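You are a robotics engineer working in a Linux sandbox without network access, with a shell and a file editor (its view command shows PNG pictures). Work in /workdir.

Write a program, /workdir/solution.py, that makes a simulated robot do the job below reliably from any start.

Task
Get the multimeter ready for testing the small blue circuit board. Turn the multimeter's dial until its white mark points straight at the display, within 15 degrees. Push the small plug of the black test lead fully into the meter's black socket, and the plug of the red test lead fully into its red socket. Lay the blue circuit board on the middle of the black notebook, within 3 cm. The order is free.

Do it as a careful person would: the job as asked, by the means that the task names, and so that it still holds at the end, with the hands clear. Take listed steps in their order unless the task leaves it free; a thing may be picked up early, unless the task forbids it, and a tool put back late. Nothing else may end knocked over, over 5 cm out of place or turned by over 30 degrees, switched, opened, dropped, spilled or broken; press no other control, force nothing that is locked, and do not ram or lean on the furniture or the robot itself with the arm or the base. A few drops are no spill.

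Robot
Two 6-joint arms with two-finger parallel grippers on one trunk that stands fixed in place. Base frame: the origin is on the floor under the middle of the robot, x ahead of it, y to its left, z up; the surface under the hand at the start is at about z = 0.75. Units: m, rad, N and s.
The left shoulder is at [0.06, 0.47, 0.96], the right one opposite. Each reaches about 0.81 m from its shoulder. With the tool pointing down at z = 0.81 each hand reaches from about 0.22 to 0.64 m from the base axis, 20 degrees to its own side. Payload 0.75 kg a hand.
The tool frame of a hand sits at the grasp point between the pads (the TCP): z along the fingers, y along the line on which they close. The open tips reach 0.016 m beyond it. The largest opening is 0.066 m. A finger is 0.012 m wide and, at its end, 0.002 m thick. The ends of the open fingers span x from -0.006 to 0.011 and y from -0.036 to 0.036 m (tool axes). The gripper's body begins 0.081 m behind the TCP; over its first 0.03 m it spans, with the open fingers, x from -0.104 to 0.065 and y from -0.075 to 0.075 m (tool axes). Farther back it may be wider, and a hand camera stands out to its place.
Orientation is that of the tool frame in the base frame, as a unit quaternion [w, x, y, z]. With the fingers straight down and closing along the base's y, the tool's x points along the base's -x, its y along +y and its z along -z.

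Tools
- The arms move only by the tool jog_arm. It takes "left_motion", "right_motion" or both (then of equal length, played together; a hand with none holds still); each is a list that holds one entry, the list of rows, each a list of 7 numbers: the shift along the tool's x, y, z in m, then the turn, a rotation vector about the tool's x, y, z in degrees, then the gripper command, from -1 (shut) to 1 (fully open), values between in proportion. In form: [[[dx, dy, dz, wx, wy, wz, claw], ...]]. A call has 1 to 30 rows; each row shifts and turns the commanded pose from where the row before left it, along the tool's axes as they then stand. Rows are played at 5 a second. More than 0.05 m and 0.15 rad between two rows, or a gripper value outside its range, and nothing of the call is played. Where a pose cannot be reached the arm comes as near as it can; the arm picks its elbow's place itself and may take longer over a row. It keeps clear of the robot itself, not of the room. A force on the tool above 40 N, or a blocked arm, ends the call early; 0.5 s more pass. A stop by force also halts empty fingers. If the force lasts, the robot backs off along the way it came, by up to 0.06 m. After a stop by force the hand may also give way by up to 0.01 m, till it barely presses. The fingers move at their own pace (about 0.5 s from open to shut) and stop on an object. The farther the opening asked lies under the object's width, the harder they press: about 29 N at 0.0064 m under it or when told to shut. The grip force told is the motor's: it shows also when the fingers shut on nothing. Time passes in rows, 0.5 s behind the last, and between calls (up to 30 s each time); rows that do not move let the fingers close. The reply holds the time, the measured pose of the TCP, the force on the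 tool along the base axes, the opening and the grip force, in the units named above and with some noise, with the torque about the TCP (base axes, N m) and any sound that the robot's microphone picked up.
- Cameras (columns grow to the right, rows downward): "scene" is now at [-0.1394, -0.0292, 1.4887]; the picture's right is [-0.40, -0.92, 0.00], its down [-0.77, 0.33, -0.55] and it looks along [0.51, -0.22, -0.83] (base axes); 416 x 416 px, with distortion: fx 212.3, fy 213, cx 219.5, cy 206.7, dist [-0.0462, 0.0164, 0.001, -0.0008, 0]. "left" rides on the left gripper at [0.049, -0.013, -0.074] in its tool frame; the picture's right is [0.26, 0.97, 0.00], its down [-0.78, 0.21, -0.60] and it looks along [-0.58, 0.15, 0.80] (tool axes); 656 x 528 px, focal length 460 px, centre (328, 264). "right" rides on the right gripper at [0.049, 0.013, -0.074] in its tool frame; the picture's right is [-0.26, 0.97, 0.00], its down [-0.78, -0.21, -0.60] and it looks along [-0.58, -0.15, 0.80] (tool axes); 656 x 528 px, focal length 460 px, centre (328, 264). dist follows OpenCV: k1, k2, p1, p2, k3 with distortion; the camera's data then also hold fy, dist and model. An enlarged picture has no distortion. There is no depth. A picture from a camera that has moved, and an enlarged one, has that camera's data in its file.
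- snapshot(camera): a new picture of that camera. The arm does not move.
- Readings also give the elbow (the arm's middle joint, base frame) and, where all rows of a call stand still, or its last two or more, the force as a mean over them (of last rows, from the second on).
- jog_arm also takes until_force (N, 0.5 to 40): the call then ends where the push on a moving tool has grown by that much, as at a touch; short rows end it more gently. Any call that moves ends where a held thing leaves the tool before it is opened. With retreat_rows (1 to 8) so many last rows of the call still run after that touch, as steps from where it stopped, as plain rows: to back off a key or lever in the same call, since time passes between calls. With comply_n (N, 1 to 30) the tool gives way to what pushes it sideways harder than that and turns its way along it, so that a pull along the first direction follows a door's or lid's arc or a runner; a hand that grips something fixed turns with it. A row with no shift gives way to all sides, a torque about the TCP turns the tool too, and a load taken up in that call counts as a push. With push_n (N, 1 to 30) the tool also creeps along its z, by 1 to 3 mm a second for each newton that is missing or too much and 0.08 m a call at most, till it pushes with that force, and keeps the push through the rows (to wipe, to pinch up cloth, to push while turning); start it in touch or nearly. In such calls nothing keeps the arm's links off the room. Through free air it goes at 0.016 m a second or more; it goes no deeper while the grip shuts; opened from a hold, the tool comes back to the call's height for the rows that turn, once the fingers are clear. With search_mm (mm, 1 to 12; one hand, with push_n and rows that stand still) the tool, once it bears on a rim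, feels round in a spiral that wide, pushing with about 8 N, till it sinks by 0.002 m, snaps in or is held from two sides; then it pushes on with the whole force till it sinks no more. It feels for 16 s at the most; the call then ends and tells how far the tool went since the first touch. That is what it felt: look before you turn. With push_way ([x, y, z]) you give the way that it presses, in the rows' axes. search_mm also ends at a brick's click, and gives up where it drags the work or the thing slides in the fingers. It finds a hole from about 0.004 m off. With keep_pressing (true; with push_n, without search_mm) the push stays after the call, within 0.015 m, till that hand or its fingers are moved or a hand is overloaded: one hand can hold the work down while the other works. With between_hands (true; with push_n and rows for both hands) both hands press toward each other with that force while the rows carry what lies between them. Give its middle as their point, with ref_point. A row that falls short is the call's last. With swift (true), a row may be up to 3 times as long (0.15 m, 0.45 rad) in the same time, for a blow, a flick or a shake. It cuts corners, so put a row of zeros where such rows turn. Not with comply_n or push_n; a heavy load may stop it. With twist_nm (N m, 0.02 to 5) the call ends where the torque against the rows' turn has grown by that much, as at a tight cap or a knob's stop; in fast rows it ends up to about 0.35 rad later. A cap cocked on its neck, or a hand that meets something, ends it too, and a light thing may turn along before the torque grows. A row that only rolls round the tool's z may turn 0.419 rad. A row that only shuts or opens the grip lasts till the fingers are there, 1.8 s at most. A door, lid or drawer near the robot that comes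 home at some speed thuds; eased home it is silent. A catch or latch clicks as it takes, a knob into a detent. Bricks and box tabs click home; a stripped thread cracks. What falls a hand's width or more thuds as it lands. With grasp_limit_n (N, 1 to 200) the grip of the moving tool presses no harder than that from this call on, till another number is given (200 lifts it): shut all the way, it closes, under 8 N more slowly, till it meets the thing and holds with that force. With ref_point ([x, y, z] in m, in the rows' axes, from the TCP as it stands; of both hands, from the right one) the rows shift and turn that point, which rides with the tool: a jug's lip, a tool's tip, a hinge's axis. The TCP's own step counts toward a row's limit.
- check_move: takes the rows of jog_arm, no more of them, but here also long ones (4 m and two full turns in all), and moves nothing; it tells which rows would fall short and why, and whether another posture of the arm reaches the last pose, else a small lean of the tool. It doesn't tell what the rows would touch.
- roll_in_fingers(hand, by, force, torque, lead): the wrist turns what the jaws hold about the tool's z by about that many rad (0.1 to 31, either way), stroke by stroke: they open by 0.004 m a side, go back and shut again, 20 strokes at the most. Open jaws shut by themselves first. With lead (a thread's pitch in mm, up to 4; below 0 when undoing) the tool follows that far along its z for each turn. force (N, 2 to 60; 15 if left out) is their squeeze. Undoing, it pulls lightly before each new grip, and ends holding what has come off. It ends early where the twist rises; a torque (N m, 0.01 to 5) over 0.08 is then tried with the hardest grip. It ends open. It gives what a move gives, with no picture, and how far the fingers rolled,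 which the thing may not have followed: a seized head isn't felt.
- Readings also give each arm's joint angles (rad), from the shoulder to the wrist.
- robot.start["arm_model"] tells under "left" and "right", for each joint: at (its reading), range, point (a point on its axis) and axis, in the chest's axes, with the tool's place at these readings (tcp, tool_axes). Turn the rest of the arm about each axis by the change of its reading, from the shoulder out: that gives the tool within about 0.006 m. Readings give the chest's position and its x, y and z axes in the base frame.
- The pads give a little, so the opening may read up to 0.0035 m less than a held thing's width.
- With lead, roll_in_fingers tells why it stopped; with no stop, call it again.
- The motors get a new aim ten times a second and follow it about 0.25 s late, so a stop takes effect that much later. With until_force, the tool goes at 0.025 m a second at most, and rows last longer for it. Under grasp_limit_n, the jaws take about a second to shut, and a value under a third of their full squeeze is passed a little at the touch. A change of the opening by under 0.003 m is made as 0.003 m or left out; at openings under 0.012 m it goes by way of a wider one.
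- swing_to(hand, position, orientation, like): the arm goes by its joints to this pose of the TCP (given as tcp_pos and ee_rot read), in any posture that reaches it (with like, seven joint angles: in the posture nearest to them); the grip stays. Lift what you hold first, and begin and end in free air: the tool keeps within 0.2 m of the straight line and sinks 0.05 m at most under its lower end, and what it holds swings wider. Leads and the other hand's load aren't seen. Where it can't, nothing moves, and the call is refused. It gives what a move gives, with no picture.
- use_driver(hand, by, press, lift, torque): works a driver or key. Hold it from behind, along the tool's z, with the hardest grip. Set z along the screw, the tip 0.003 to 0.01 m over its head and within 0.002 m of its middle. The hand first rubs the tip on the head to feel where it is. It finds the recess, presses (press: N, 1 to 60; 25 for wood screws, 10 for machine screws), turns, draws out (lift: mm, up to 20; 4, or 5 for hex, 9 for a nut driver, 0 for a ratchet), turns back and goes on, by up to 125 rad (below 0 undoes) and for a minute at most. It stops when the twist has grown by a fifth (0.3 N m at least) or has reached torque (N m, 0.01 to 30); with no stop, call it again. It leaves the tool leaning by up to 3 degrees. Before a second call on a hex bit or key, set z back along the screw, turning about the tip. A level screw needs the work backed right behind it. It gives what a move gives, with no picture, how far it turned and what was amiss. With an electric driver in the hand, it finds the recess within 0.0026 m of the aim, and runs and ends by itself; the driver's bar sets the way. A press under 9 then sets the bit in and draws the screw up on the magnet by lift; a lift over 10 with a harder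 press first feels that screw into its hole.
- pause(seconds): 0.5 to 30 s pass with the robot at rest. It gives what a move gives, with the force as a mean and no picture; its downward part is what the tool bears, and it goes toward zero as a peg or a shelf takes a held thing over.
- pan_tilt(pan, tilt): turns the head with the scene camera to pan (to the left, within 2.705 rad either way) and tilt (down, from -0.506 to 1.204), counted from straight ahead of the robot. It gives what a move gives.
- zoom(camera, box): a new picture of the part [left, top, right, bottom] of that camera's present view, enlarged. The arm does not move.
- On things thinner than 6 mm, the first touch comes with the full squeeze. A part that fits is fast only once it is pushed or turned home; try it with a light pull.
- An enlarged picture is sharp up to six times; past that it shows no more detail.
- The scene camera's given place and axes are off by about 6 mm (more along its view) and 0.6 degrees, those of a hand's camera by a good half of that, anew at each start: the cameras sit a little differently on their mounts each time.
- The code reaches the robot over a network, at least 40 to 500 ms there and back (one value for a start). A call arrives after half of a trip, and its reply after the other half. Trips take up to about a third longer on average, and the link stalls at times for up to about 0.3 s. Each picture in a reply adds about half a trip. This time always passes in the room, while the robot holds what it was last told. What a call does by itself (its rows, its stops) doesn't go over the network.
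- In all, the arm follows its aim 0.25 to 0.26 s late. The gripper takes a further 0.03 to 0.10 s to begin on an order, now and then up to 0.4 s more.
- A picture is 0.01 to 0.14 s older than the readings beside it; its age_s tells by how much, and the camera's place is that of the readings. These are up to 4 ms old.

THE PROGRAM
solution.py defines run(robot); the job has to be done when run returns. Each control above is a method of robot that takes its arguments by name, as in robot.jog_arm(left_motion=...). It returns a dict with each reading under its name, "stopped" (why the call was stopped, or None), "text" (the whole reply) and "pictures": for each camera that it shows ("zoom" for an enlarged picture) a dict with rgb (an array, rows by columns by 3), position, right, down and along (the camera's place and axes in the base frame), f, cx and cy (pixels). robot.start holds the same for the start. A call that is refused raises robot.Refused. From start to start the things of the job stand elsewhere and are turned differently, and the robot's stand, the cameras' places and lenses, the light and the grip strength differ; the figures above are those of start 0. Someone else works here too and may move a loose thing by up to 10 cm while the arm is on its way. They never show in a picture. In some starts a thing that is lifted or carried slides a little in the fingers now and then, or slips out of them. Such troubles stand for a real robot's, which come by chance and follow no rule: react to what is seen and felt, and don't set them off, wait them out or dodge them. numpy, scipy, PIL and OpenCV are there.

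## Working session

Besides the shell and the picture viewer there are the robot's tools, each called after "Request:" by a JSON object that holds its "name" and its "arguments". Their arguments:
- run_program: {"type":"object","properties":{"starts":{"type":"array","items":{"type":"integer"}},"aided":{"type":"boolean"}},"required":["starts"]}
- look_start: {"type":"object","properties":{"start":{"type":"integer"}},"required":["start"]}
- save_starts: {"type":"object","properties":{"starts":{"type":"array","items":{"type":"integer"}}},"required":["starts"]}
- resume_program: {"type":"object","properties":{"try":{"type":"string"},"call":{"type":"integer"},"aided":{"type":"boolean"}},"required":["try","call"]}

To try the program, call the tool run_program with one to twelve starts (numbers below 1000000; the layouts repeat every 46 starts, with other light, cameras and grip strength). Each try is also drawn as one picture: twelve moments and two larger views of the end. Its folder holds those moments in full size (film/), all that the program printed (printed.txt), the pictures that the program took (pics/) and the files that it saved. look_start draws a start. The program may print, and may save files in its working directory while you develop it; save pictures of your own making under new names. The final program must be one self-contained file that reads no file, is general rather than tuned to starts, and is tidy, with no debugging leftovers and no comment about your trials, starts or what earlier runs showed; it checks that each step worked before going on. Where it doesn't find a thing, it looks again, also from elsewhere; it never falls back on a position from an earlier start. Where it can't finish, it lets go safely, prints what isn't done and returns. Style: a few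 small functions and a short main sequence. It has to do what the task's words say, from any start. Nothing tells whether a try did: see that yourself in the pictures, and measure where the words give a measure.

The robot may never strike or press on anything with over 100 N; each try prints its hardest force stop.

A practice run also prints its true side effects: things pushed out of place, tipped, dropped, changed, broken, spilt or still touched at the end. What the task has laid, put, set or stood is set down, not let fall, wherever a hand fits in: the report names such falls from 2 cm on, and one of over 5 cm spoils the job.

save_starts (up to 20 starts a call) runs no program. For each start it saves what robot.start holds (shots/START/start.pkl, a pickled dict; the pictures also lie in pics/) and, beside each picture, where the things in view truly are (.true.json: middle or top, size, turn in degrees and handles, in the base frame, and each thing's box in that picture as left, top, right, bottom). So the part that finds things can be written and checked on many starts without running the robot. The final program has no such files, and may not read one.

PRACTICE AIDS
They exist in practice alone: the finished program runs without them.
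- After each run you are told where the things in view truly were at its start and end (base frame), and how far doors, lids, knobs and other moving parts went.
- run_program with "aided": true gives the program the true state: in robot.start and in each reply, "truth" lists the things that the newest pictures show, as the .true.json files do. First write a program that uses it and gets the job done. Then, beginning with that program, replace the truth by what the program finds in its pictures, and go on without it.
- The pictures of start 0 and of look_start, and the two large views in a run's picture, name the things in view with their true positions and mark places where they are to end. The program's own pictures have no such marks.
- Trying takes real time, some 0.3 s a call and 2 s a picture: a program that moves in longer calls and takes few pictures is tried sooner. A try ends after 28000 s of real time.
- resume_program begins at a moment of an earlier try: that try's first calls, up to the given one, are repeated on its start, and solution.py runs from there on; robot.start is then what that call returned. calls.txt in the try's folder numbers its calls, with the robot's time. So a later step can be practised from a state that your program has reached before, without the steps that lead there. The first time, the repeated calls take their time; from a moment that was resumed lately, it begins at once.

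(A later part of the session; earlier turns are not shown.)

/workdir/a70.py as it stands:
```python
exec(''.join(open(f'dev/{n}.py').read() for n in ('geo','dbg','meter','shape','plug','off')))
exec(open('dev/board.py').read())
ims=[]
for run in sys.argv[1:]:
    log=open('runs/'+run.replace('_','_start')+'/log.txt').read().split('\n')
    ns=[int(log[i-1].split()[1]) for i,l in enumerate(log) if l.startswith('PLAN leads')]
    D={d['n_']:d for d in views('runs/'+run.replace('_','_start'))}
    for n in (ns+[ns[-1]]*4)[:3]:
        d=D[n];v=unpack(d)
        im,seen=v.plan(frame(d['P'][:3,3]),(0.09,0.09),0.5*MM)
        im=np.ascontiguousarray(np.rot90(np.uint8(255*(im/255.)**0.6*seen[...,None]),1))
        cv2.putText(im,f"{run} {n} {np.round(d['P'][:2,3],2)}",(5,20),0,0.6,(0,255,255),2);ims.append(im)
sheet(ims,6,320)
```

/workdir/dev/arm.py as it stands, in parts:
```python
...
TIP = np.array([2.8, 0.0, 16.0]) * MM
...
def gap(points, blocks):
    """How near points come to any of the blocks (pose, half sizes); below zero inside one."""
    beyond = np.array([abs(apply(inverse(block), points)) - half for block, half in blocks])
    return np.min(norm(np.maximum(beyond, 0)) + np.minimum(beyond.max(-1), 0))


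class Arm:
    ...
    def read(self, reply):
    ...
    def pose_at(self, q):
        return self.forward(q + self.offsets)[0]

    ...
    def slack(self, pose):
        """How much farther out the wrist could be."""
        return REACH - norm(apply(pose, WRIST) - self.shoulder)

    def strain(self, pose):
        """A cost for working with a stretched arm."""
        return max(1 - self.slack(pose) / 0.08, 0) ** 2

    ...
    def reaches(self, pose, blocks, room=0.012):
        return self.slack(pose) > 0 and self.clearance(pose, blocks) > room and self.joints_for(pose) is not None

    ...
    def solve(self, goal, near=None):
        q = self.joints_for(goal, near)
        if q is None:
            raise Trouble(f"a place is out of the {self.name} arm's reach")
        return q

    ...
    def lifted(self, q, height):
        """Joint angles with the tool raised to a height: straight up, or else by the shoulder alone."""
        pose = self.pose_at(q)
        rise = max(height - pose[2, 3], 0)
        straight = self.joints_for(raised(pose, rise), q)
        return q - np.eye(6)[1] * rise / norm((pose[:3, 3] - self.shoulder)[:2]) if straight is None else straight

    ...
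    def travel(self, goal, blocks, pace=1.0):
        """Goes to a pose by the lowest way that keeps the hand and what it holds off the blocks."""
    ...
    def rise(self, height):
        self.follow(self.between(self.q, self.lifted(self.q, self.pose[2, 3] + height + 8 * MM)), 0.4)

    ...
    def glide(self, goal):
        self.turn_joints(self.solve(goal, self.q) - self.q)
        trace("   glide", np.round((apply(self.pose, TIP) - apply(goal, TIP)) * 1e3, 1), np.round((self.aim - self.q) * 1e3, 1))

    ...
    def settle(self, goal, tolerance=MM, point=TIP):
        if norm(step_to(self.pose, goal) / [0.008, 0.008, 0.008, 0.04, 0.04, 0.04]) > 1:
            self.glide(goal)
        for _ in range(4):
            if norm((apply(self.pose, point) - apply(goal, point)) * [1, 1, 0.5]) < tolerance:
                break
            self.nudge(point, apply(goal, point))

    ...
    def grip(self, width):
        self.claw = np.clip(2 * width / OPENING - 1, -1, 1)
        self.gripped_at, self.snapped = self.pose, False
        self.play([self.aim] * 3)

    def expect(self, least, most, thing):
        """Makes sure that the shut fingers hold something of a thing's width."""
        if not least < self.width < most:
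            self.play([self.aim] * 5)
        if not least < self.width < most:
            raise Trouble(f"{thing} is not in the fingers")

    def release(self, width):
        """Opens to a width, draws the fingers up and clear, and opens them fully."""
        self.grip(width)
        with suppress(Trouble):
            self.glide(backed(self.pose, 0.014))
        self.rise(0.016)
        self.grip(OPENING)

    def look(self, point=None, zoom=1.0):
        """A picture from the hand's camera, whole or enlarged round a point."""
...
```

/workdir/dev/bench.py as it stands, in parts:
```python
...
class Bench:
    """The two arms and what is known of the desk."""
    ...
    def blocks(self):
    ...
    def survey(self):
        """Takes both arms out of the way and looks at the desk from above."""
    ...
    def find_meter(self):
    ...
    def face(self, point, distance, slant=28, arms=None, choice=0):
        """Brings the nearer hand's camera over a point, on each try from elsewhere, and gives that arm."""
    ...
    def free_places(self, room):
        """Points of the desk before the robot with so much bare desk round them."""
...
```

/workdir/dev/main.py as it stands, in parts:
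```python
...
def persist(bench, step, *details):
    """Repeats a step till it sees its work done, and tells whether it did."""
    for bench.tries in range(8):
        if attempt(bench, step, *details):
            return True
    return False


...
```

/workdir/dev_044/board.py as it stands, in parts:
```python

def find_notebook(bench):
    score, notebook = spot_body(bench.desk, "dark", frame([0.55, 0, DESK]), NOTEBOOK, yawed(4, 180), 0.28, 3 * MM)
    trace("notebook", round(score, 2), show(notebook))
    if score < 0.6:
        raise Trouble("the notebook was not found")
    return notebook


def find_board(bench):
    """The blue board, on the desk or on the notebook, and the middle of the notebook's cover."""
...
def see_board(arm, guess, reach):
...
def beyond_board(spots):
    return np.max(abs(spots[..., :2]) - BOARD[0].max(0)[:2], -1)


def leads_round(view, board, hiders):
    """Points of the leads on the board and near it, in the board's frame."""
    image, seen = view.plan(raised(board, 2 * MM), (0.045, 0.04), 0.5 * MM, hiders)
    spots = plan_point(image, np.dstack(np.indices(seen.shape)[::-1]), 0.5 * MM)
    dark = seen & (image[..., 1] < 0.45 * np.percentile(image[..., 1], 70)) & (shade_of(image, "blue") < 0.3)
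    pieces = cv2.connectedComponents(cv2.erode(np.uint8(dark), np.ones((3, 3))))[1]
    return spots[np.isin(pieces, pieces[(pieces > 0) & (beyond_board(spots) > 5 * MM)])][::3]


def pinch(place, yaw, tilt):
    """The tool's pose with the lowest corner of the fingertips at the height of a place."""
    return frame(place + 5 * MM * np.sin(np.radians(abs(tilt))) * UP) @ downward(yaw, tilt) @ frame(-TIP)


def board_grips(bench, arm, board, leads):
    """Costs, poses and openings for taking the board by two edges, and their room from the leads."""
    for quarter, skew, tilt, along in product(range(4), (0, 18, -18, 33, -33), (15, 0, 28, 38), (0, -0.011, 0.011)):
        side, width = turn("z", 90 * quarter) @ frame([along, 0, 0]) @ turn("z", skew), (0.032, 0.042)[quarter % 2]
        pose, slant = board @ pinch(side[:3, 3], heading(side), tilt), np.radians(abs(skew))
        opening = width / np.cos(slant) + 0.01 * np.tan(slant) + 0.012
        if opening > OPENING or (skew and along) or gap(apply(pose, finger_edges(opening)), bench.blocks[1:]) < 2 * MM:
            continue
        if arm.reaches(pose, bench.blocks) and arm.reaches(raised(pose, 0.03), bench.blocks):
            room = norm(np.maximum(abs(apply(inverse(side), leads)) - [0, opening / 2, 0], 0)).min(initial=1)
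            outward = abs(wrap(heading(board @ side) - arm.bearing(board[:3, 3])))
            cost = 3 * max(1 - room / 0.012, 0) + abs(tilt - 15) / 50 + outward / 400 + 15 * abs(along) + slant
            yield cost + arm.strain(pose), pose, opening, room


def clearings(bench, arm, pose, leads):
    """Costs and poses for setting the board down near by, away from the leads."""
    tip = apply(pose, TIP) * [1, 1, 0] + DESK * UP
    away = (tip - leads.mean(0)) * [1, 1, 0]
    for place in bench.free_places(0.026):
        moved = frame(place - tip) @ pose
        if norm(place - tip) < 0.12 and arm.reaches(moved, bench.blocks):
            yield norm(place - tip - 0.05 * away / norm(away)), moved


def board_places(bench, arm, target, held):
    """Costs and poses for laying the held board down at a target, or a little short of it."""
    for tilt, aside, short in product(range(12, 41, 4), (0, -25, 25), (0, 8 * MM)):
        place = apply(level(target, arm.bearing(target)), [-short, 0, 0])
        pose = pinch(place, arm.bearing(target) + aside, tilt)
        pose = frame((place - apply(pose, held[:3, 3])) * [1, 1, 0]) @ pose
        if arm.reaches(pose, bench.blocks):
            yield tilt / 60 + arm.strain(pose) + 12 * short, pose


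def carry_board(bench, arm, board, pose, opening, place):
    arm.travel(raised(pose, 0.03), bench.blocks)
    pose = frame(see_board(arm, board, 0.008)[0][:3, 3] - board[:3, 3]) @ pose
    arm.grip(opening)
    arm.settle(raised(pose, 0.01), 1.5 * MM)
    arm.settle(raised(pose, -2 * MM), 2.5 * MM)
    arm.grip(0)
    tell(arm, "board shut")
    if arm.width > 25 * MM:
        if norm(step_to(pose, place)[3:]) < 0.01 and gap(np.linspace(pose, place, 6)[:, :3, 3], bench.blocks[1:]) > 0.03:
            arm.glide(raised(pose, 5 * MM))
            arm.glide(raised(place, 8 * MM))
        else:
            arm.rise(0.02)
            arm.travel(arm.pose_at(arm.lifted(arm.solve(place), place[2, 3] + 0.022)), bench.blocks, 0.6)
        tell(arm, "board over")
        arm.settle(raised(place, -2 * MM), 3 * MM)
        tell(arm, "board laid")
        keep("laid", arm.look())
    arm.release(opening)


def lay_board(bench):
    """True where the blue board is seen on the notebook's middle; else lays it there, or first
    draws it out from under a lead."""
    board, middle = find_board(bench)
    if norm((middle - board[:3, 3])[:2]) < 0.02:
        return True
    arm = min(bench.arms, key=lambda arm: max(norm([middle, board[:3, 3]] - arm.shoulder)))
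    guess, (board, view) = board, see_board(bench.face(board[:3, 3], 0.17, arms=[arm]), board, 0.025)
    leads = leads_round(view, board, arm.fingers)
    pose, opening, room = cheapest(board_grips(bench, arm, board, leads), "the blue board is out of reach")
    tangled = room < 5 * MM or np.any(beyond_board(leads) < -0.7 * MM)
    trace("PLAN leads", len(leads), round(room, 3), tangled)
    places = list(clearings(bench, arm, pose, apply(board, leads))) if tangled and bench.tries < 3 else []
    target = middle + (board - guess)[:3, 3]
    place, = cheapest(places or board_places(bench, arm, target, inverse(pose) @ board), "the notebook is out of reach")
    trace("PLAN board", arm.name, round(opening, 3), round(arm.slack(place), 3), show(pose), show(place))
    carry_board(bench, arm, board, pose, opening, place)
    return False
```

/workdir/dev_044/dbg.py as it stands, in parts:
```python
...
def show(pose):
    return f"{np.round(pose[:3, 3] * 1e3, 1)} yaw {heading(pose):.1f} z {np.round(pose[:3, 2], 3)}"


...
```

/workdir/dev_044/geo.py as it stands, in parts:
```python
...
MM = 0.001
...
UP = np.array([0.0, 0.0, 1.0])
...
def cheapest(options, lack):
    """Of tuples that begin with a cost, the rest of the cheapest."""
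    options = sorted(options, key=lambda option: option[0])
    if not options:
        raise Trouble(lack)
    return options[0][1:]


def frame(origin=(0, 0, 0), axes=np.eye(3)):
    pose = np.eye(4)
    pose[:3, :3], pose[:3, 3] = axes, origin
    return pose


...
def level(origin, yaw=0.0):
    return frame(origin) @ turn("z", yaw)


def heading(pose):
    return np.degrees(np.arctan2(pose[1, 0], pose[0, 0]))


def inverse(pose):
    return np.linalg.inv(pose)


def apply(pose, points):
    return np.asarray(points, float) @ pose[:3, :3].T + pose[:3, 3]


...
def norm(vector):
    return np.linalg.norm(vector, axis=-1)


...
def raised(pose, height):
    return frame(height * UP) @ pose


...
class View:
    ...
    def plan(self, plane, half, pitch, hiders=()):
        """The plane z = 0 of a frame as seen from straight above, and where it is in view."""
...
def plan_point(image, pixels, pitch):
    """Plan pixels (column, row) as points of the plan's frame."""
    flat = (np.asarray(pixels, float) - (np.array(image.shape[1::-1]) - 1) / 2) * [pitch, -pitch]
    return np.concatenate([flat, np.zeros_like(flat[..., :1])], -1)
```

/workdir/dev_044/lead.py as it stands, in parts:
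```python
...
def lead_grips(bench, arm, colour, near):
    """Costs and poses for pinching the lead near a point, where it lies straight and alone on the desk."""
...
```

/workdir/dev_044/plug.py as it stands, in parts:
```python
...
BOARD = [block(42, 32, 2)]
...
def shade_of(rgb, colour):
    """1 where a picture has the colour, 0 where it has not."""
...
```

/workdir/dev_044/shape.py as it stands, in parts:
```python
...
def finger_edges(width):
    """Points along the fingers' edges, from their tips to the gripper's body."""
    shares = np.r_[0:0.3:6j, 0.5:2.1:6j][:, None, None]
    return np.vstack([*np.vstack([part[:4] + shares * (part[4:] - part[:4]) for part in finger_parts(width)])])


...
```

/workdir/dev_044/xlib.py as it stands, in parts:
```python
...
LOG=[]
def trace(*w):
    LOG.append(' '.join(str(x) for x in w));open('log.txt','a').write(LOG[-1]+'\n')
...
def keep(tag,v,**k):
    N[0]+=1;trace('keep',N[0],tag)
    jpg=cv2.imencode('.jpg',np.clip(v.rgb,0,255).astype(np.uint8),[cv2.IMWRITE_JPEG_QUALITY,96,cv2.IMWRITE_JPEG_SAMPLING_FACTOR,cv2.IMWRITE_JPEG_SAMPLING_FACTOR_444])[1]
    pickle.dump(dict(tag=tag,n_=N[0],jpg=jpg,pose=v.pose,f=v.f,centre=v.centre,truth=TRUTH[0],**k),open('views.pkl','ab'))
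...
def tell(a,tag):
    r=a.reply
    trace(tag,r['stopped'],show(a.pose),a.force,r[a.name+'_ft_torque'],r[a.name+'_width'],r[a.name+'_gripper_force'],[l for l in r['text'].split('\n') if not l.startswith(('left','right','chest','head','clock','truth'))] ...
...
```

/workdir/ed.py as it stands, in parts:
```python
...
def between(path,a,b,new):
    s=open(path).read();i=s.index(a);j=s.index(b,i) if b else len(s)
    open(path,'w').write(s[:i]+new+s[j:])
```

```bash
cd /workdir && cp -r dev dev_050 && python3 - <<'E'
from ed import *
p='dev/board.py'
between(p,'def leads_round(','def pinch(','''def leads_round(view, board, hiders):
    """The pieces of lead on the board and near it, the inmost first, as points in the board's frame."""
    image, seen = view.plan(raised(board, 2 * MM), (0.05, 0.045), 0.5 * MM, hiders)
    spots = plan_point(image, np.dstack(np.indices(seen.shape)[::-1]), 0.5 * MM)
    dark = seen & (image[..., 1] < 0.45 * np.percentile(image[..., 1], 70)) & (shade_of(image, "blue") < 0.3)
    pieces = cv2.connectedComponents(cv2.erode(np.uint8(dark), np.ones((3, 3))))[1]
    labels = np.unique(pieces[(pieces > 0) & (beyond_board(spots) > 5 * MM)])
    return sorted((spots[pieces == label][::3] for label in labels), key=lambda lead: beyond_board(lead).min())


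def course(points):
    """A frame amid some points of a lead, with x along them."""
    along = np.linalg.svd(points - points.mean(0), full_matrices=False)[2][0]
    return level(points.mean(0), np.degrees(np.arctan2(along[1], along[0])))


''')
between(p,'def clearings(','def board_places(','''def lead_grips(bench, arm, board, lead):
    """Costs and poses for pinching a lead just beside the board."""
    for spot, flip, tilt in product(lead[abs(beyond_board(lead) - 0.016) < 5 * MM][::4], (0, 180), (10, 25)):
        near = lead[norm(lead - spot) < 7 * MM]
        piece = course(near)
        pose = board @ pinch(piece[:3, 3], heading(piece) + flip, tilt)
        fingers = apply(pose, finger_edges(LEAD_OPENING))
        room = min(gap(fingers, bench.blocks[1:]), gap(fingers, [(board, BOARD[0].max(0) + 6 * MM * UP)]))
        thin = np.all(np.ptp(apply(inverse(piece), near)[:, :2], axis=0) * [-1, 1] < [-8 * MM, 5 * MM])
        if thin and room > 3 * MM and arm.reaches(pose, bench.blocks) and arm.reaches(raised(pose, 0.03), bench.blocks):
            yield beyond_board(spot) / 0.02 + max(1 - room / 0.008, 0) + tilt / 100 + arm.strain(pose), pose


def lead_places(bench, arm, board, lead, pose):
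    """Costs and poses for laying the pinched lead down where it runs well past the board."""
    chord = course(lead[beyond_board(lead) < beyond_board(lead).min() + 0.02])
    for place in bench.free_places(0.012):
        shift = (place - apply(pose, TIP)) * [1, 1, 0]
        aside = apply(inverse(frame(shift) @ board @ chord) @ board, BOARD[0])[:, 1]
        way = np.linspace(0, shift, 5)[:, None] + apply(pose, finger_edges(LEAD_OPENING))
        if max(aside.min(), -aside.max()) > 0.025 and norm(shift) < 0.1 and gap(way, bench.blocks[1:]) > 3 * MM:
            if arm.reaches(frame(shift) @ pose, bench.blocks):
                yield norm(shift), frame(shift) @ pose


''')
between(p,'def carry_board(','def lay_board(','''def shut_at(arm, pose, opening):
    """Sets the fingertips down at a pose and shuts them."""
    arm.grip(opening)
    arm.settle(raised(pose, 0.01), 1.5 * MM)
    arm.settle(raised(pose, -2 * MM), 2.5 * MM)
    arm.grip(0)


def shift_lead(bench, arm, board, lead):
    """Lifts a lead off the board and lays it aside. Tells whether there was a way to."""
    for _, pose in sorted(lead_grips(bench, arm, board, lead), key=lambda grip: grip[0]):
        for _, place in sorted(lead_places(bench, arm, board, lead, pose), key=lambda option: option[0]):
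            trace("PLAN shift", arm.name, show(pose), show(place))
            arm.travel(raised(pose, 0.03), bench.blocks)
            shut_at(arm, pose, LEAD_OPENING)
            tell(arm, "lead shut"); keep("laid", arm.look())  # dbg
            for goal in (raised(pose, 0.016), raised(place, 0.016), raised(place, 4 * MM)):
                arm.glide(goal)
            keep("laid", arm.look())
            arm.release(LEAD_OPENING)
            return True
    return False


def carry_board(bench, arm, board, pose, opening, target):
    place, = cheapest(board_places(bench, arm, target, inverse(pose) @ board), "the notebook is out of reach")
    trace("PLAN board", arm.name, round(opening, 3), round(arm.slack(place), 3), show(pose), show(place))
    arm.travel(raised(pose, 0.03), bench.blocks)
    shut_at(arm, frame(see_board(arm, board, 0.008)[0][:3, 3] - board[:3, 3]) @ pose, opening)
    tell(arm, "board shut")
    arm.expect(25 * MM, 55 * MM, "the blue board")
    arm.rise(0.02)
    arm.travel(arm.pose_at(arm.lifted(arm.solve(place), place[2, 3] + 0.022)), bench.blocks, 0.6)
    arm.settle(raised(place, -2 * MM), 3 * MM)
    tell(arm, "board laid")
    keep("laid", arm.look())
    arm.release(opening)


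''')
s=open(p).read()
i=s.index('def lay_board(')
s=s[:i]+'''def lay_board(bench):
    """True where the blue board is seen on the notebook's middle; else lays it there, or first
    takes a lead off it."""
    guess, middle = find_board(bench)
    if norm((middle - guess[:3, 3])[:2]) < 0.02:
        return True
    arm = min(bench.arms, key=lambda arm: max(norm([middle, guess[:3, 3]] - arm.shoulder)))
    board, view = see_board(bench.face(guess[:3, 3], 0.17, arms=[arm]), guess, 0.025)
    leads = leads_round(view, board, arm.fingers)
    pose, opening, room = cheapest(board_grips(bench, arm, board, leads), "the blue board is out of reach")
    tangled = leads and (room < 5 * MM or beyond_board(leads[0]).min() < -0.7 * MM)
    trace("PLAN leads", len(leads), round(room, 3), bool(tangled), leads and round(beyond_board(leads[0]).min(), 4))
    if not (tangled and bench.tries < 4 and shift_lead(bench, arm, board, leads[0])):
        carry_board(bench, arm, board, pose, opening, middle + (board - guess)[:3, 3])
    return False
'''
s=s.replace('''            room = norm(np.maximum(abs(apply(inverse(side), leads)) - [0, opening / 2, 0], 0)).min(initial=1)
''','''            room = min((gap(lead, [(side, np.array([0, opening / 2, 0]))]) for lead in leads), default=1)
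''')
s=s.replace('\n\ndef find_notebook','\n\nLEAD_OPENING = 16 * MM\n\n\ndef find_notebook',1)
open(p,'w').write(s)
E
head -8 dev/board.py; cat dev/held.py | head -40
cat > dev/e22.py <<'E'


def run(robot):
    bench = Bench(robot)
    bench.find_meter()
    persist(bench, lay_board)
    bench.survey()
    print('\n'.join(l[:160] for l in LOG if l.startswith(('PLAN','STOP','SWING','lead shut')))[:900])
E
./mk.sh xlib.py main.py e22.py
```

```text
LEAD_OPENING = 16 * MM


def find_notebook(bench):
    score, notebook = spot_body(bench.desk, "dark", frame([0.55, 0, DESK]), NOTEBOOK, yawed(4, 180), 0.28, 3 * MM)
    trace("notebook", round(score, 2), show(notebook))


def edge_field(view, point):
    """Strength and doubled direction of a picture's edges, faint ones too, and the pixels a mm at a point."""
    scale = MM * view.f / norm(point - view.pose[:3, 3])
    smooth = cv2.GaussianBlur(np.sqrt(view.rgb + 4), (0, 0), max(0.1 * scale, 0.8))
    down, right = np.gradient(smooth * scale, axis=(0, 1))
    field = np.sum((right + 1j * down) ** 2, -1)
    field /= cv2.GaussianBlur(abs(field), (0, 0), 0.3 * scale) + 1.0
    return np.float32(np.dstack([field.real, field.imag])), scale


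PIN = np.vstack([ring(1.87, 0), ring(1.87, -10.3)])
NECK = np.array([0, 0, 11 * MM])
CORE = np.vstack([grid((-2, 2, 3), (0, 0, 1), (2, 11, 4)), grid((6, 15, 4), (-1.5, 1.5, 2), (10.5, 10.5, 1))]) * MM


def plug_edges(view, plug, parts, hiders=()):
    """Points and doubled normals of the plug's outline, and of its cap's rims as far as they face the camera."""
    camera = apply(inverse(plug), view.pose[:3, 3])
    count = int(np.clip(90 * camera[2] / norm(camera), 4, 40))
    layers = [outline(view, plug, *layer) for layer in [(parts, hiders), (CAP[:1], (), count), (CAP, (), count)]]
    points, normals = (np.vstack(each) for each in zip(*layers))
    return points, np.column_stack([normals[:, 0] ** 2 - normals[:, 1] ** 2, 2 * normals[:, 0] * normals[:, 1]])


def fit_plug(view, guess, parts, hiders, spread):
    """The mean edge strength and the pose, within about `spread` of a guess, at which the plug's
    outlines lie best along edges, whatever is behind it."""
    neck, random = guess @ frame(NECK), np.random.default_rng(0)
    field, scale = edge_field(view, neck[:3, 3])
    mean, cover, plug = np.zeros(6), np.diag(np.square(spread)), guess
    for blur in np.geomspace(0.18, 0.05, 13):
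        points, doubled = plug_edges(view, plug, parts, hiders)
        if len(points) < 30:
            return 0.0, guess
        steps = random.multivariate_normal(mean, cover, 2500)
        moved = (points - NECK) @ Rotation.from_rotvec(-steps[:, 3:]).as_matrix() + steps[:, None, :3]
        pixels = np.float32(view.project(apply(neck, moved)))
        found = cv2.remap(cv2.GaussianBlur(field, (0, 0), blur * scale), pixels, None, cv2.INTER_LINEAR)
```

Request:
{"name": "run_program", "arguments": {"starts": [29,27,54,48,56,22,0], "aided": true}}

```text
start 29: the program ran to its end; ended at 73 s after 50 calls; force stops 0; side effects: none; picture: runs/051_start29/film.png
truly, at the start (base frame, m): range dial middle [0.29, 0.093, 0.78], turned to 45.0 degrees (shut 0.0, open 270.0); multimeter middle [0.293, 0.096, 0.763], turned -48.0 degrees; salvaged circuit board middle [0.25, -0.046, 0.754], turned -97.0 degrees; notebook middle [0.582, -0.019, 0.756], turned 175.0 degrees; test lead middle [0.371, 0.295, 0.754]; small battery middle [0.461, 0.296, 0.759], turned -87.0 degrees; small battery middle [0.479, 0.238, 0.759], turned -78.0 degrees; spare circuit board middle [0.37, -0.14, 0.754], turned -90.0 degrees; test probe middle [0.352, 0.29, 0.755], turned -90.0 degrees; test probe middle [0.29, -0.16, 0.756], turned -90.0 degrees; small battery middle [0.495, 0.295, 0.759], turned -91.0 degrees; small battery middle [0.524, 0.239, 0.759], turned -98.0 degrees; battery tray middle [0.51, 0.27, 0.758], turned -88.0 degrees; case screw middle [0.502, 0.157, 0.756], turned 50.0 degrees; small battery middle [0.529, 0.295, 0.759], turned -95.0 degrees; case screw middle [0.516, 0.147, 0.756], turned -50.0 degrees
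truly, at the end (base frame, m): range dial middle [0.29, 0.093, 0.78], turned to 45.0 degrees (shut 0.0, open 270.0); test lead plug middle [0.34, -0.076, 0.757], turned -35.0 degrees; multimeter middle [0.293, 0.096, 0.763], turned -48.0 degrees; salvaged circuit board middle [0.578, -0.006, 0.767], turned -138.0 degrees; notebook middle [0.582, -0.019, 0.756], turned 175.0 degrees; steel parts dish middle [0.3, -0.38, 0.771], turned -90.0 degrees; test probe middle [0.352, 0.29, 0.755], turned -90.0 degrees; test lead middle [0.371, 0.295, 0.754]; ruler middle [0.426, -0.26, 0.751], turned -90.0 degrees; small battery middle [0.461, 0.296, 0.759], turned -87.0 degrees; spare circuit board middle [0.37, -0.14, 0.754], turned -90.0 degrees; power resistor middle [0.486, -0.308, 0.758], turned -84.0 degrees; small battery middle [0.479, 0.238, 0.759], turned -78.0 degrees; small battery middle [0.495, 0.295, 0.759], turned -91.0 degrees; glass fuse middle [0.492, -0.203, 0.757], turned -98.0 degrees; precision screwdriver middle [0.523, -0.422, 0.756], turned -6.0 degrees
truly, parts that move: range dial turns from 0 (shut) to 270 (open) degrees: 45 at the start, 45 to 45 on the way, 45 at the end
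PLAN leads 9 0.01 True -0.008
PLAN board right 0.057 0.048 [242.5 -47.5 767.5] yaw -63.0 z [-0.118  0.231 -0.966] [557.3 -22.  780.3] yaw -138.0 z [ 0.478  0.43  -0.766]

start 27: the program ran to its end; ended at 183 s after 97 calls; force stops 0; side effects: none; picture: runs/051_start27/film.png
truly, at the start (base frame, m): range dial middle [0.418, -0.029, 0.78], turned to 45.0 degrees (shut 0.0, open 270.0); multimeter middle [0.422, -0.028, 0.763], turned -81.0 degrees; salvaged circuit board middle [0.32, -0.13, 0.754], turned -160.0 degrees; notebook middle [0.61, -0.116, 0.756], turned 93.0 degrees; test probe middle [0.342, -0.26, 0.755], turned -89.0 degrees; spare circuit board middle [0.42, -0.24, 0.754], turned -90.0 degrees; test lead middle [0.341, 0.137, 0.752]; test lead middle [0.243, -0.083, 0.743]; ruler middle [0.476, -0.36, 0.751], turned -90.0 degrees; glass fuse middle [0.542, -0.303, 0.757], turned -98.0 degrees; test probe middle [0.402, 0.19, 0.755], turned -90.0 degrees; blown fuse middle [0.582, -0.304, 0.757], turned -88.0 degrees; steel parts dish middle [0.35, -0.48, 0.771], turned -90.0 degrees; power resistor middle [0.536, -0.408, 0.758], turned -84.0 degrees; small battery middle [0.529, 0.138, 0.759], turned -78.0 degrees; case screw middle [0.552, 0.057, 0.756], turned 50.0 degrees
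truly, at the end (base frame, m): range dial middle [0.418, -0.029, 0.78], turned to 45.0 degrees (shut 0.0, open 270.0); test lead plug middle [0.283, -0.208, 0.757], turned 91.0 degrees; multimeter middle [0.422, -0.028, 0.763], turned -81.0 degrees; test lead plug middle [0.259, -0.022, 0.757], turned 128.0 degrees; salvaged circuit board middle [0.612, -0.116, 0.767], turned -145.0 degrees; notebook middle [0.61, -0.116, 0.756], turned 93.0 degrees; test probe middle [0.341, -0.26, 0.755], turned -100.0 degrees; steel parts dish middle [0.35, -0.48, 0.771], turned -90.0 degrees; spare circuit board middle [0.42, -0.24, 0.754], turned -90.0 degrees; test probe middle [0.402, 0.19, 0.755], turned -90.0 degrees; test lead middle [0.343, 0.13, 0.752]; ruler middle [0.476, -0.36, 0.751], turned -90.0 degrees; test lead middle [0.256, -0.089, 0.742]; small battery middle [0.511, 0.196, 0.759], turned -87.0 degrees; glass fuse middle [0.542, -0.303, 0.757], turned -98.0 degrees; small battery middle [0.545, 0.195, 0.759], turned -91.0 degrees
truly, parts that move: range dial turns from 0 (shut) to 270 (open) degrees: 45 at the start, 45 to 45 on the way, 45 at the end
Trouble: the right arm was stopped: stopped in row 8 (right hand): the held thing left the tool; the commanded pose is now the measured one.
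PLAN leads 4 0.01 True -0.016
PLAN shift right [ 318.2 -108.   767.1] yaw 112.4 z [ 0.066 -0.16  -0.985] [ 390.  -120.   767.1] yaw 112.4 z [ 0.066 -0.16  -0.985]
lead shut None [ 318.6 -107.4  764.6] yaw 112.5 z [ 0.066 -0.16  -0.985] [-1.3 -0.4  5.7] [-0.05, -0.1, 0.05] 0.0012 33.2 []
PLAN leads 2 0.015 False 0.007
PLAN board right 0.044 0.066 [ 328.1 -135.6  767.5] yaw -160.0 z [ 0.243  0.089 -0.966] [ 615.5 -129.1  780.3] yaw -148.5 z [ 0.548  0.336 -0.766]
STOP right [ 1.   1.3 -0.2] 0.16 stopped in row 8 (right hand): the held thing left the tool; the commanded pose is now the measured one
PLAN leads 5 0.018 False 0.0005
PLAN board right 0.044 0.056 [ 401.6 -115.9  767.5] yaw -162.0 z [ 0.246  0.08  -0.966] [ 615.  -130.   780.5] yaw -148.5 z [ 0.501  0.307 -0.809]

start 54: the program ran to its end; ended at 125 s after 80 calls; force stops 0; side effects: none; picture: runs/051_start54/film.png
truly, at the start (base frame, m): range dial middle [0.352, 0.066, 0.78], turned to 45.0 degrees (shut 0.0, open 270.0); test lead plug middle [0.384, -0.009, 0.757], turned 13.0 degrees; multimeter middle [0.348, 0.067, 0.763], turned 82.0 degrees; salvaged circuit board middle [0.291, -0.024, 0.754], turned -119.0 degrees; notebook middle [0.574, 0.005, 0.756], turned 92.0 degrees; test probe middle [0.398, 0.29, 0.755], turned -90.0 degrees; test lead middle [0.291, 0.249, 0.741]; test probe middle [0.342, -0.16, 0.755], turned -89.0 degrees; small battery middle [0.511, 0.296, 0.759], turned -87.0 degrees; spare circuit board middle [0.42, -0.14, 0.754], turned -90.0 degrees; small battery middle [0.529, 0.238, 0.759], turned -78.0 degrees; test lead middle [0.26, 0.084, 0.752]; small battery middle [0.545, 0.295, 0.759], turned -91.0 degrees; case screw middle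 [0.552, 0.157, 0.756], turned 50.0 degrees; battery tray middle [0.56, 0.27, 0.758], turned -88.0 degrees; small battery middle [0.574, 0.239, 0.759], turned -98.0 degrees
truly, at the end (base frame, m): range dial middle [0.352, 0.066, 0.78], turned to 45.0 degrees (shut 0.0, open 270.0); test lead plug middle [0.384, -0.009, 0.757], turned 12.0 degrees; multimeter middle [0.348, 0.067, 0.763], turned 82.0 degrees; salvaged circuit board middle [0.568, 0.003, 0.767], turned -42.0 degrees; notebook middle [0.574, 0.005, 0.756], turned 92.0 degrees; steel parts dish middle [0.35, -0.38, 0.771], turned -90.0 degrees; test lead middle [0.291, 0.243, 0.742]; test probe middle [0.398, 0.29, 0.755], turned -90.0 degrees; test probe middle [0.347, -0.163, 0.755], turned -105.0 degrees; ruler middle [0.476, -0.26, 0.751], turned -90.0 degrees; test lead middle [0.269, 0.07, 0.751]; spare circuit board middle [0.42, -0.14, 0.754], turned -90.0 degrees; small battery middle [0.511, 0.296, 0.759], turned -87.0 degrees; power resistor middle [0.536, -0.308, 0.758], turned -84.0 degrees; small battery middle [0.529, 0.238, 0.759], turned -78.0 degrees; small battery middle [0.545, 0.295, 0.759], turned -91.0 degrees
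truly, parts that move: range dial turns from 0 (shut) to 270 (open) degrees: 45 at the start, 45 to 45 on the way, 45 at the end
PLAN leads 2 0.018 True -0.003
PLAN shift left [327.4 -36.2 767.1] yaw 111.8 z [ 0.065 -0.161 -0.985] [370.  -40.  767.1] yaw 111.8 z [ 0.065 -0.161 -0.985]
lead shut None [327.7 -36.  763.5] yaw 111.8 z [ 0.062 -0.157 -0.986] [-2.5  6.7  4.6] [0.25, 0.21, 0.05] 0.0011 33.1 []
PLAN leads 3 0.034 False 0.013
PLAN board left 0.044 0.041 [296.  -21.3 767.5] yaw 60.0 z [-0.129 -0.224 -0.966] [562.9  17.2 780.3] yaw 138.0 z [ 0.478 -0.43  -0.766]

start 48: the program ran to its end; ended at 154 s after 96 calls; force stops 0; side effects: none; picture: runs/051_start48/film.png
truly, at the start (base frame, m): range dial middle [0.366, -0.05, 0.78], turned to 45.0 degrees (shut 0.0, open 270.0); multimeter middle [0.37, -0.05, 0.763], turned -90.0 degrees; salvaged circuit board middle [0.346, -0.128, 0.754], turned 168.0 degrees; notebook middle [0.603, -0.176, 0.756], turned -180.0 degrees; ruler middle [0.426, -0.41, 0.751], turned -90.0 degrees; spare circuit board middle [0.37, -0.29, 0.754], turned -90.0 degrees; glass fuse middle [0.492, -0.353, 0.757], turned -98.0 degrees; power resistor middle [0.486, -0.458, 0.758], turned -84.0 degrees; test probe middle [0.288, -0.31, 0.755], turned -90.0 degrees; blown fuse middle [0.532, -0.354, 0.757], turned -88.0 degrees; parts tray middle [0.535, -0.42, 0.758], turned -92.0 degrees; power resistor middle [0.53, -0.46, 0.758], turned -89.0 degrees; glass fuse middle [0.572, -0.355, 0.757], turned -78.0 degrees; steel parts dish middle [0.3, -0.53, 0.771], turned -90.0 degrees; power resistor middle [0.573, -0.461, 0.758], turned -94.0 degrees; test lead middle [0.297, 0.144, 0.752]
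truly, at the end (base frame, m): range dial middle [0.366, -0.05, 0.78], turned to 45.0 degrees (shut 0.0, open 270.0); test lead plug middle [0.366, -0.219, 0.757], turned -65.0 degrees; multimeter middle [0.37, -0.05, 0.763], turned -90.0 degrees; salvaged circuit board middle [0.592, -0.175, 0.767], turned 119.0 degrees; notebook middle [0.603, -0.176, 0.756], turned -180.0 degrees; test probe middle [0.288, -0.31, 0.755], turned -90.0 degrees; spare circuit board middle [0.37, -0.29, 0.754], turned -90.0 degrees; test lead middle [0.297, 0.144, 0.752]; test probe middle [0.352, 0.14, 0.755], turned -90.0 degrees; steel parts dish middle [0.3, -0.53, 0.771], turned -90.0 degrees; ruler middle [0.426, -0.41, 0.751], turned -90.0 degrees; glass fuse middle [0.492, -0.353, 0.757], turned -98.0 degrees; plastic jug middle [0.384, 0.587, 0.818], turned -10.0 degrees; computer tower middle [0.601, 0.367, 0.935], turned -90.0 degrees; test lead middle [0.273, -0.062, 0.753]; power resistor middle [0.486, -0.458, 0.758], turned -84.0 degrees
truly, parts that move: range dial turns from 0 (shut) to 270 (open) degrees: 45 at the start, 45 to 45 on the way, 45 at the end
Trouble: the right arm was stopped: stopped in row 7 (right hand): the held thing left the tool; the commanded pose is now the measured one.
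PLAN leads 1 0.016 True -0.0015
PLAN shift right [310.5 -95.6 767.1] yaw -71.4 z [-0.055  0.165 -0.985] [ 290.  -120.   767.1] yaw -71.4 z [-0.055  0.165 -0.985]
lead shut None [312.3 -95.2 765.5] yaw -71.2 z [-0.049  0.17  -0.984] [-5.2 -6.6  3.8] [0.05, 0.01, -0.03] 0.0011 26.9 []
PLAN leads 2 0.032 False 0.0155
PLAN board right 0.054 0.062 [ 348.1 -123.   767.5] yaw -100.0 z [ 0.045  0.255 -0.966] [ 591.7 -171.6  780.8] yaw -150.7 z [ 0.355  0.199 -0.914]
STOP right [3.3 2.2 0.2] 0.183 stopped in row 7 (right hand): the held thing left the tool; the commanded pose is now the measured one
PLAN leads 2 0.022 False 0.0065
PLAN board right 0.054 0.062 [ 343.7 -129.1  767.5] yaw -96.0 z [ 0.027  0.257 -0.966] [ 590.3 -170.2  780.8] yaw -150.5 z [ 0.354  0.2   -0.914]

start 56: the program ran to its end; ended at 95 s after 54 calls; force stops 0; side effects: none; picture: runs/051_start56/film.png
truly, at the start (base frame, m): range dial middle [0.432, -0.008, 0.78], turned to 45.0 degrees (shut 0.0, open 270.0); multimeter middle [0.428, -0.008, 0.763], turned 91.0 degrees; salvaged circuit board middle [0.356, -0.157, 0.754], turned -37.0 degrees; notebook middle [0.647, -0.083, 0.756], turned -91.0 degrees; test lead middle [0.315, 0.203, 0.754]; test probe middle [0.398, 0.19, 0.755], turned -90.0 degrees; test lead middle [0.248, 0.033, 0.73]; small battery middle [0.529, 0.138, 0.759], turned -78.0 degrees; small battery middle [0.511, 0.196, 0.759], turned -87.0 degrees; test probe middle [0.342, -0.26, 0.755], turned -89.0 degrees; case screw middle [0.552, 0.058, 0.756], turned 50.0 degrees; small battery middle [0.545, 0.195, 0.759], turned -91.0 degrees; spare circuit board middle [0.42, -0.24, 0.754], turned -90.0 degrees; battery tray middle [0.56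, 0.17, 0.758], turned -88.0 degrees; case screw middle [0.566, 0.047, 0.756], turned -50.0 degrees; small battery middle [0.574, 0.139, 0.759], turned -98.0 degrees
truly, at the end (base frame, m): range dial middle [0.432, -0.008, 0.78], turned to 45.0 degrees (shut 0.0, open 270.0); test lead plug middle [0.324, 0.019, 0.757], turned -52.0 degrees; multimeter middle [0.428, -0.008, 0.763], turned 91.0 degrees; salvaged circuit board middle [0.637, -0.084, 0.767], turned -57.0 degrees; notebook middle [0.645, -0.084, 0.756], turned -92.0 degrees; test probe middle [0.341, -0.26, 0.755], turned -87.0 degrees; test lead middle [0.315, 0.203, 0.754]; steel parts dish middle [0.35, -0.48, 0.771], turned -90.0 degrees; spare circuit board middle [0.42, -0.24, 0.754], turned -90.0 degrees; test probe middle [0.398, 0.19, 0.755], turned -90.0 degrees; ruler middle [0.476, -0.36, 0.751], turned -90.0 degrees; small battery middle [0.511, 0.196, 0.759], turned -87.0 degrees; glass fuse middle [0.542, -0.302, 0.757], turned -98.0 degrees; power resistor middle [0.536, -0.408, 0.758], turned -84.0 degrees; test lead middle [0.247, 0.033, 0.729]; small battery middle [0.545, 0.195, 0.759], turned -91.0 degrees
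truly, parts that move: range dial turns from 0 (shut) to 270 (open) degrees: 45 at the start, 45 to 45 on the way, 45 at the end
PLAN leads 7 0.018 True -0.0015
PLAN board right 0.054 0.014 [ 372.1 -152.9  767.5] yaw -128.0 z [ 0.159  0.204 -0.966] [652.5 -90.5 780.3] yaw -147.4 z [ 0.541  0.347 -0.766]

start 22: the program ran to its end; ended at 87 s after 55 calls; force stops 0; side effects: none; picture: runs/051_start22/film.png
truly, at the start (base frame, m): range dial middle [0.351, 0.105, 0.78], turned to 45.0 degrees (shut 0.0, open 270.0); multimeter middle [0.355, 0.104, 0.763], turned -99.0 degrees; test lead plug middle [0.355, -0.009, 0.757], turned -165.0 degrees; salvaged circuit board middle [0.351, -0.103, 0.754], turned 71.0 degrees; notebook middle [0.626, -0.069, 0.756], turned 89.0 degrees; test probe middle [0.391, -0.21, 0.756], turned -90.0 degrees; test lead middle [0.435, 0.177, 0.753]; spare circuit board middle [0.47, -0.19, 0.754], turned -90.0 degrees; test probe middle [0.452, 0.24, 0.755], turned -90.0 degrees; small battery middle [0.579, 0.188, 0.759], turned -78.0 degrees; test lead middle [0.271, -0.098, 0.674]; small battery middle [0.561, 0.246, 0.759], turned -87.0 degrees; case screw middle [0.602, 0.107, 0.756], turned 50.0 degrees; ruler middle [0.526, -0.31, 0.751], turned -90.0 degrees; case screw middle [0.616, 0.097, 0.756], turned -50.0 degrees; small battery middle [0.595, 0.245, 0.759], turned -91.0 degrees
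truly, at the end (base frame, m): range dial middle [0.351, 0.105, 0.78], turned to 45.0 degrees (shut 0.0, open 270.0); test lead plug middle [0.299, -0.163, 0.757], turned -122.0 degrees; multimeter middle [0.355, 0.104, 0.763], turned -99.0 degrees; test lead plug middle [0.355, -0.009, 0.757], turned -165.0 degrees; salvaged circuit board middle [0.617, -0.062, 0.767], turned 41.0 degrees; notebook middle [0.625, -0.07, 0.756], turned 89.0 degrees; steel parts dish middle [0.4, -0.43, 0.771], turned -90.0 degrees; test probe middle [0.391, -0.21, 0.756], turned -90.0 degrees; test probe middle [0.452, 0.24, 0.755], turned -90.0 degrees; test lead middle [0.435, 0.177, 0.753]; spare circuit board middle [0.47, -0.19, 0.754], turned -90.0 degrees; ruler middle [0.526, -0.31, 0.751], turned -90.0 degrees; test lead middle [0.271, -0.098, 0.674]; small battery middle [0.561, 0.246, 0.759], turned -87.0 degrees; glass fuse middle [0.592, -0.253, 0.757], turned -98.0 degrees; small battery middle [0.595, 0.245, 0.759], turned -91.0 degrees
truly, parts that move: range dial turns from 0 (shut) to 270 (open) degrees: 45 at the start, 45 to 45 on the way, 45 at the end
PLAN leads 4 0.016 False 0.001
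PLAN board right 0.044 0.039 [ 350.6 -106.1  767.5] yaw -110.0 z [ 0.089  0.243 -0.966] [611.5 -74.  780.3] yaw -144.3 z [ 0.522  0.375 -0.766]
SWING right [  5. -17. -58. -35. 102.  19.] [  4. -17. -17.  -6.  -2.   6.] None

start 0: the program ran to its end; ended at 124 s after 74 calls; force stops 0; side effects: none; picture: runs/051_start0/film.png
truly, at the start (base frame, m): range dial middle [0.349, -0.048, 0.78], turned to 45.0 degrees (shut 0.0, open 270.0); multimeter middle [0.353, -0.048, 0.763], turned -95.0 degrees; salvaged circuit board middle [0.3, -0.166, 0.754], turned -109.0 degrees; notebook middle [0.59, -0.138, 0.756], turned -90.0 degrees; test probe middle [0.348, 0.19, 0.755], turned -90.0 degrees; small battery middle [0.479, 0.138, 0.759], turned -78.0 degrees; case screw middle [0.502, 0.057, 0.756], turned 50.0 degrees; case screw middle [0.516, 0.047, 0.756], turned -50.0 degrees; power resistor middle [0.486, -0.408, 0.758], turned -84.0 degrees; test lead middle [0.27, -0.082, 0.753]; ruler middle [0.426, -0.36, 0.751], turned -90.0 degrees; small battery middle [0.461, 0.196, 0.759], turned -87.0 degrees; test lead middle [0.244, 0.162, 0.743]; case screw middle [0.529, 0.056, 0.756], turned 5.0 degrees; screw tray middle [0.525, 0.05, 0.756], turned -94.0 degrees; small battery middle [0.524, 0.139, 0.759], turned -98.0 degrees
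truly, at the end (base frame, m): range dial middle [0.349, -0.048, 0.78], turned to 45.0 degrees (shut 0.0, open 270.0); test lead plug middle [0.331, -0.259, 0.757], turned 129.0 degrees; multimeter middle [0.353, -0.048, 0.763], turned -95.0 degrees; test lead plug middle [0.207, 0.025, 0.757], turned -1.0 degrees; salvaged circuit board middle [0.595, -0.133, 0.767], turned -147.0 degrees; notebook middle [0.59, -0.138, 0.756], turned -90.0 degrees; test probe middle [0.292, -0.26, 0.755], turned -90.0 degrees; spare circuit board middle [0.37, -0.24, 0.754], turned -90.0 degrees; test probe middle [0.348, 0.19, 0.755], turned -90.0 degrees; steel parts dish middle [0.3, -0.48, 0.771], turned -90.0 degrees; test lead middle [0.244, 0.162, 0.743]; ruler middle [0.426, -0.36, 0.751], turned -90.0 degrees; test lead middle [0.271, -0.081, 0.753]; small battery middle [0.461, 0.196, 0.759], turned -87.0 degrees; glass fuse middle [0.492, -0.303, 0.757], turned -98.0 degrees; power resistor middle [0.486, -0.408, 0.758], turned -84.0 degrees
truly, parts that move: range dial turns from 0 (shut) to 270 (open) degrees: 45 at the start, 45 to 45 on the way, 45 at the end
Trouble: the right arm was stopped: stopped in row 7 (right hand): the held thing left the tool; the commanded pose is now the measured one.
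PLAN leads 5 0.008 False 0.001
PLAN board right 0.057 0.06 [ 308.3 -175.   767.5] yaw -143.0 z [ 0.207  0.156 -0.966] [ 596.8 -151.3  780.8] yaw -149.3 z [ 0.404  0.24  -0.883]
STOP right [0.1 1.9 1.2] 0.254 stopped in row 7 (right hand): the held thing left the tool; the commanded pose is now the measured one
PLAN leads 4 0.014 False 0.001
PLAN board right 0.044 0.059 [ 315.6 -174.1  767.5] yaw -144.0 z [ 0.209  0.152 -0.966] [ 598.2 -152.   780.8] yaw -149.4 z [ 0.404  0.239 -0.883]
```

```bash
cd /workdir && grep -c "held thing left" runs/0[345]*/log.txt | grep -v ":0" | tr '\n' ' '; echo; for r in 27 48 0; do grep -n -B6 "^STOP" runs/051_start$r/log.txt | cut -c1-190; done; python3 a70.py 051_29 051_56 051_27 051_54 051_48 051_0
```

```text
runs/030_start10/log.txt:2 runs/036_start5/log.txt:2 runs/041_start0/log.txt:2 runs/041_start17/log.txt:2 runs/041_start6/log.txt:2 runs/042_start0/log.txt:2 runs/044_start56/log.txt:2 runs/049_start56/log.txt:2 runs/051_start0/log.txt:2 runs/051_start27/log.txt:2 runs/051_start48/log.txt:2 
52-keep 12 board
53-   glide [1.  1.1 1.4] [  3.1   8.6   9.1   9.4   0.7 -12.8]
54-   nudge [-1.  -1.1 -1.4] [-0.9 -0.8 -0.2] [  1.8   8.8   8.9   8.9  -5.3 -13.1]
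55-   glide [ 1.3  1.5 -0. ] [-0.2  5.   9.3  4.1 -7.6 -7.2]
56-board shut None [ 328.6 -134.3  765.5] yaw -160.1 z [ 0.244  0.089 -0.966] [-1.8 -4.7  6.5] [-0.09, 0.18, -0.05] 0.0308 33.0 []
57-  travel right 0.81 [ 615.5 -129.1  802.3] yaw -148.5 z [ 0.548  0.336 -0.766]
58:STOP right [ 1.   1.3 -0.2] 0.16 stopped in row 8 (right hand): the held thing left the tool; the commanded pose is now the measured one
51-  travel right 0.81 [ 348.1 -123.   797.5] yaw -100.0 z [ 0.045  0.255 -0.966]
52-see board 0.74 [ 346.9 -120.9  750. ] yaw 170.0 z [0. 0. 1.]
53-keep 12 board
54-   glide [-0.7 -0.7 -1.9] [ -0.2  11.2   0.1  17.6  -2.8 -14.6]
55-   glide [0.5 0.5 0.5] [ -2.6  10.9  -4.6  14.7  -5.  -14.8]
56-board shut None [ 347.4 -121.9  765.9] yaw -100.1 z [ 0.044  0.256 -0.966] [-8.4 -8.   2.8] [0.23, -0.3, -0.17] 0.0409 27.4 []
57:STOP right [3.3 2.2 0.2] 0.183 stopped in row 7 (right hand): the held thing left the tool; the commanded pose is now the measured one
31-  travel right 0.81 [ 308.3 -175.   797.5] yaw -143.0 z [ 0.207  0.156 -0.966]
32-see board 0.76 [ 309.4 -173.4  750. ] yaw 70.0 z [0. 0. 1.]
33-keep 8 board
34-   glide [ 1.2  0.5 -0.9] [  4.6   5.    6.8  22.5  -1.7 -20.1]
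35-   glide [ 1.1 -1.   0.6] [  4.3   6.5   7.6  29.8  -5.4 -36.1]
36-board shut None [ 308.8 -174.6  766.1] yaw -143.0 z [ 0.206  0.155 -0.966] [-1.5 -1.   5.1] [0.17, -0.2, 0.06] 0.0312 29.3 []
37:STOP right [0.1 1.9 1.2] 0.254 stopped in row 7 (right hand): the held thing left the tool; the commanded pose is now the measured one
```

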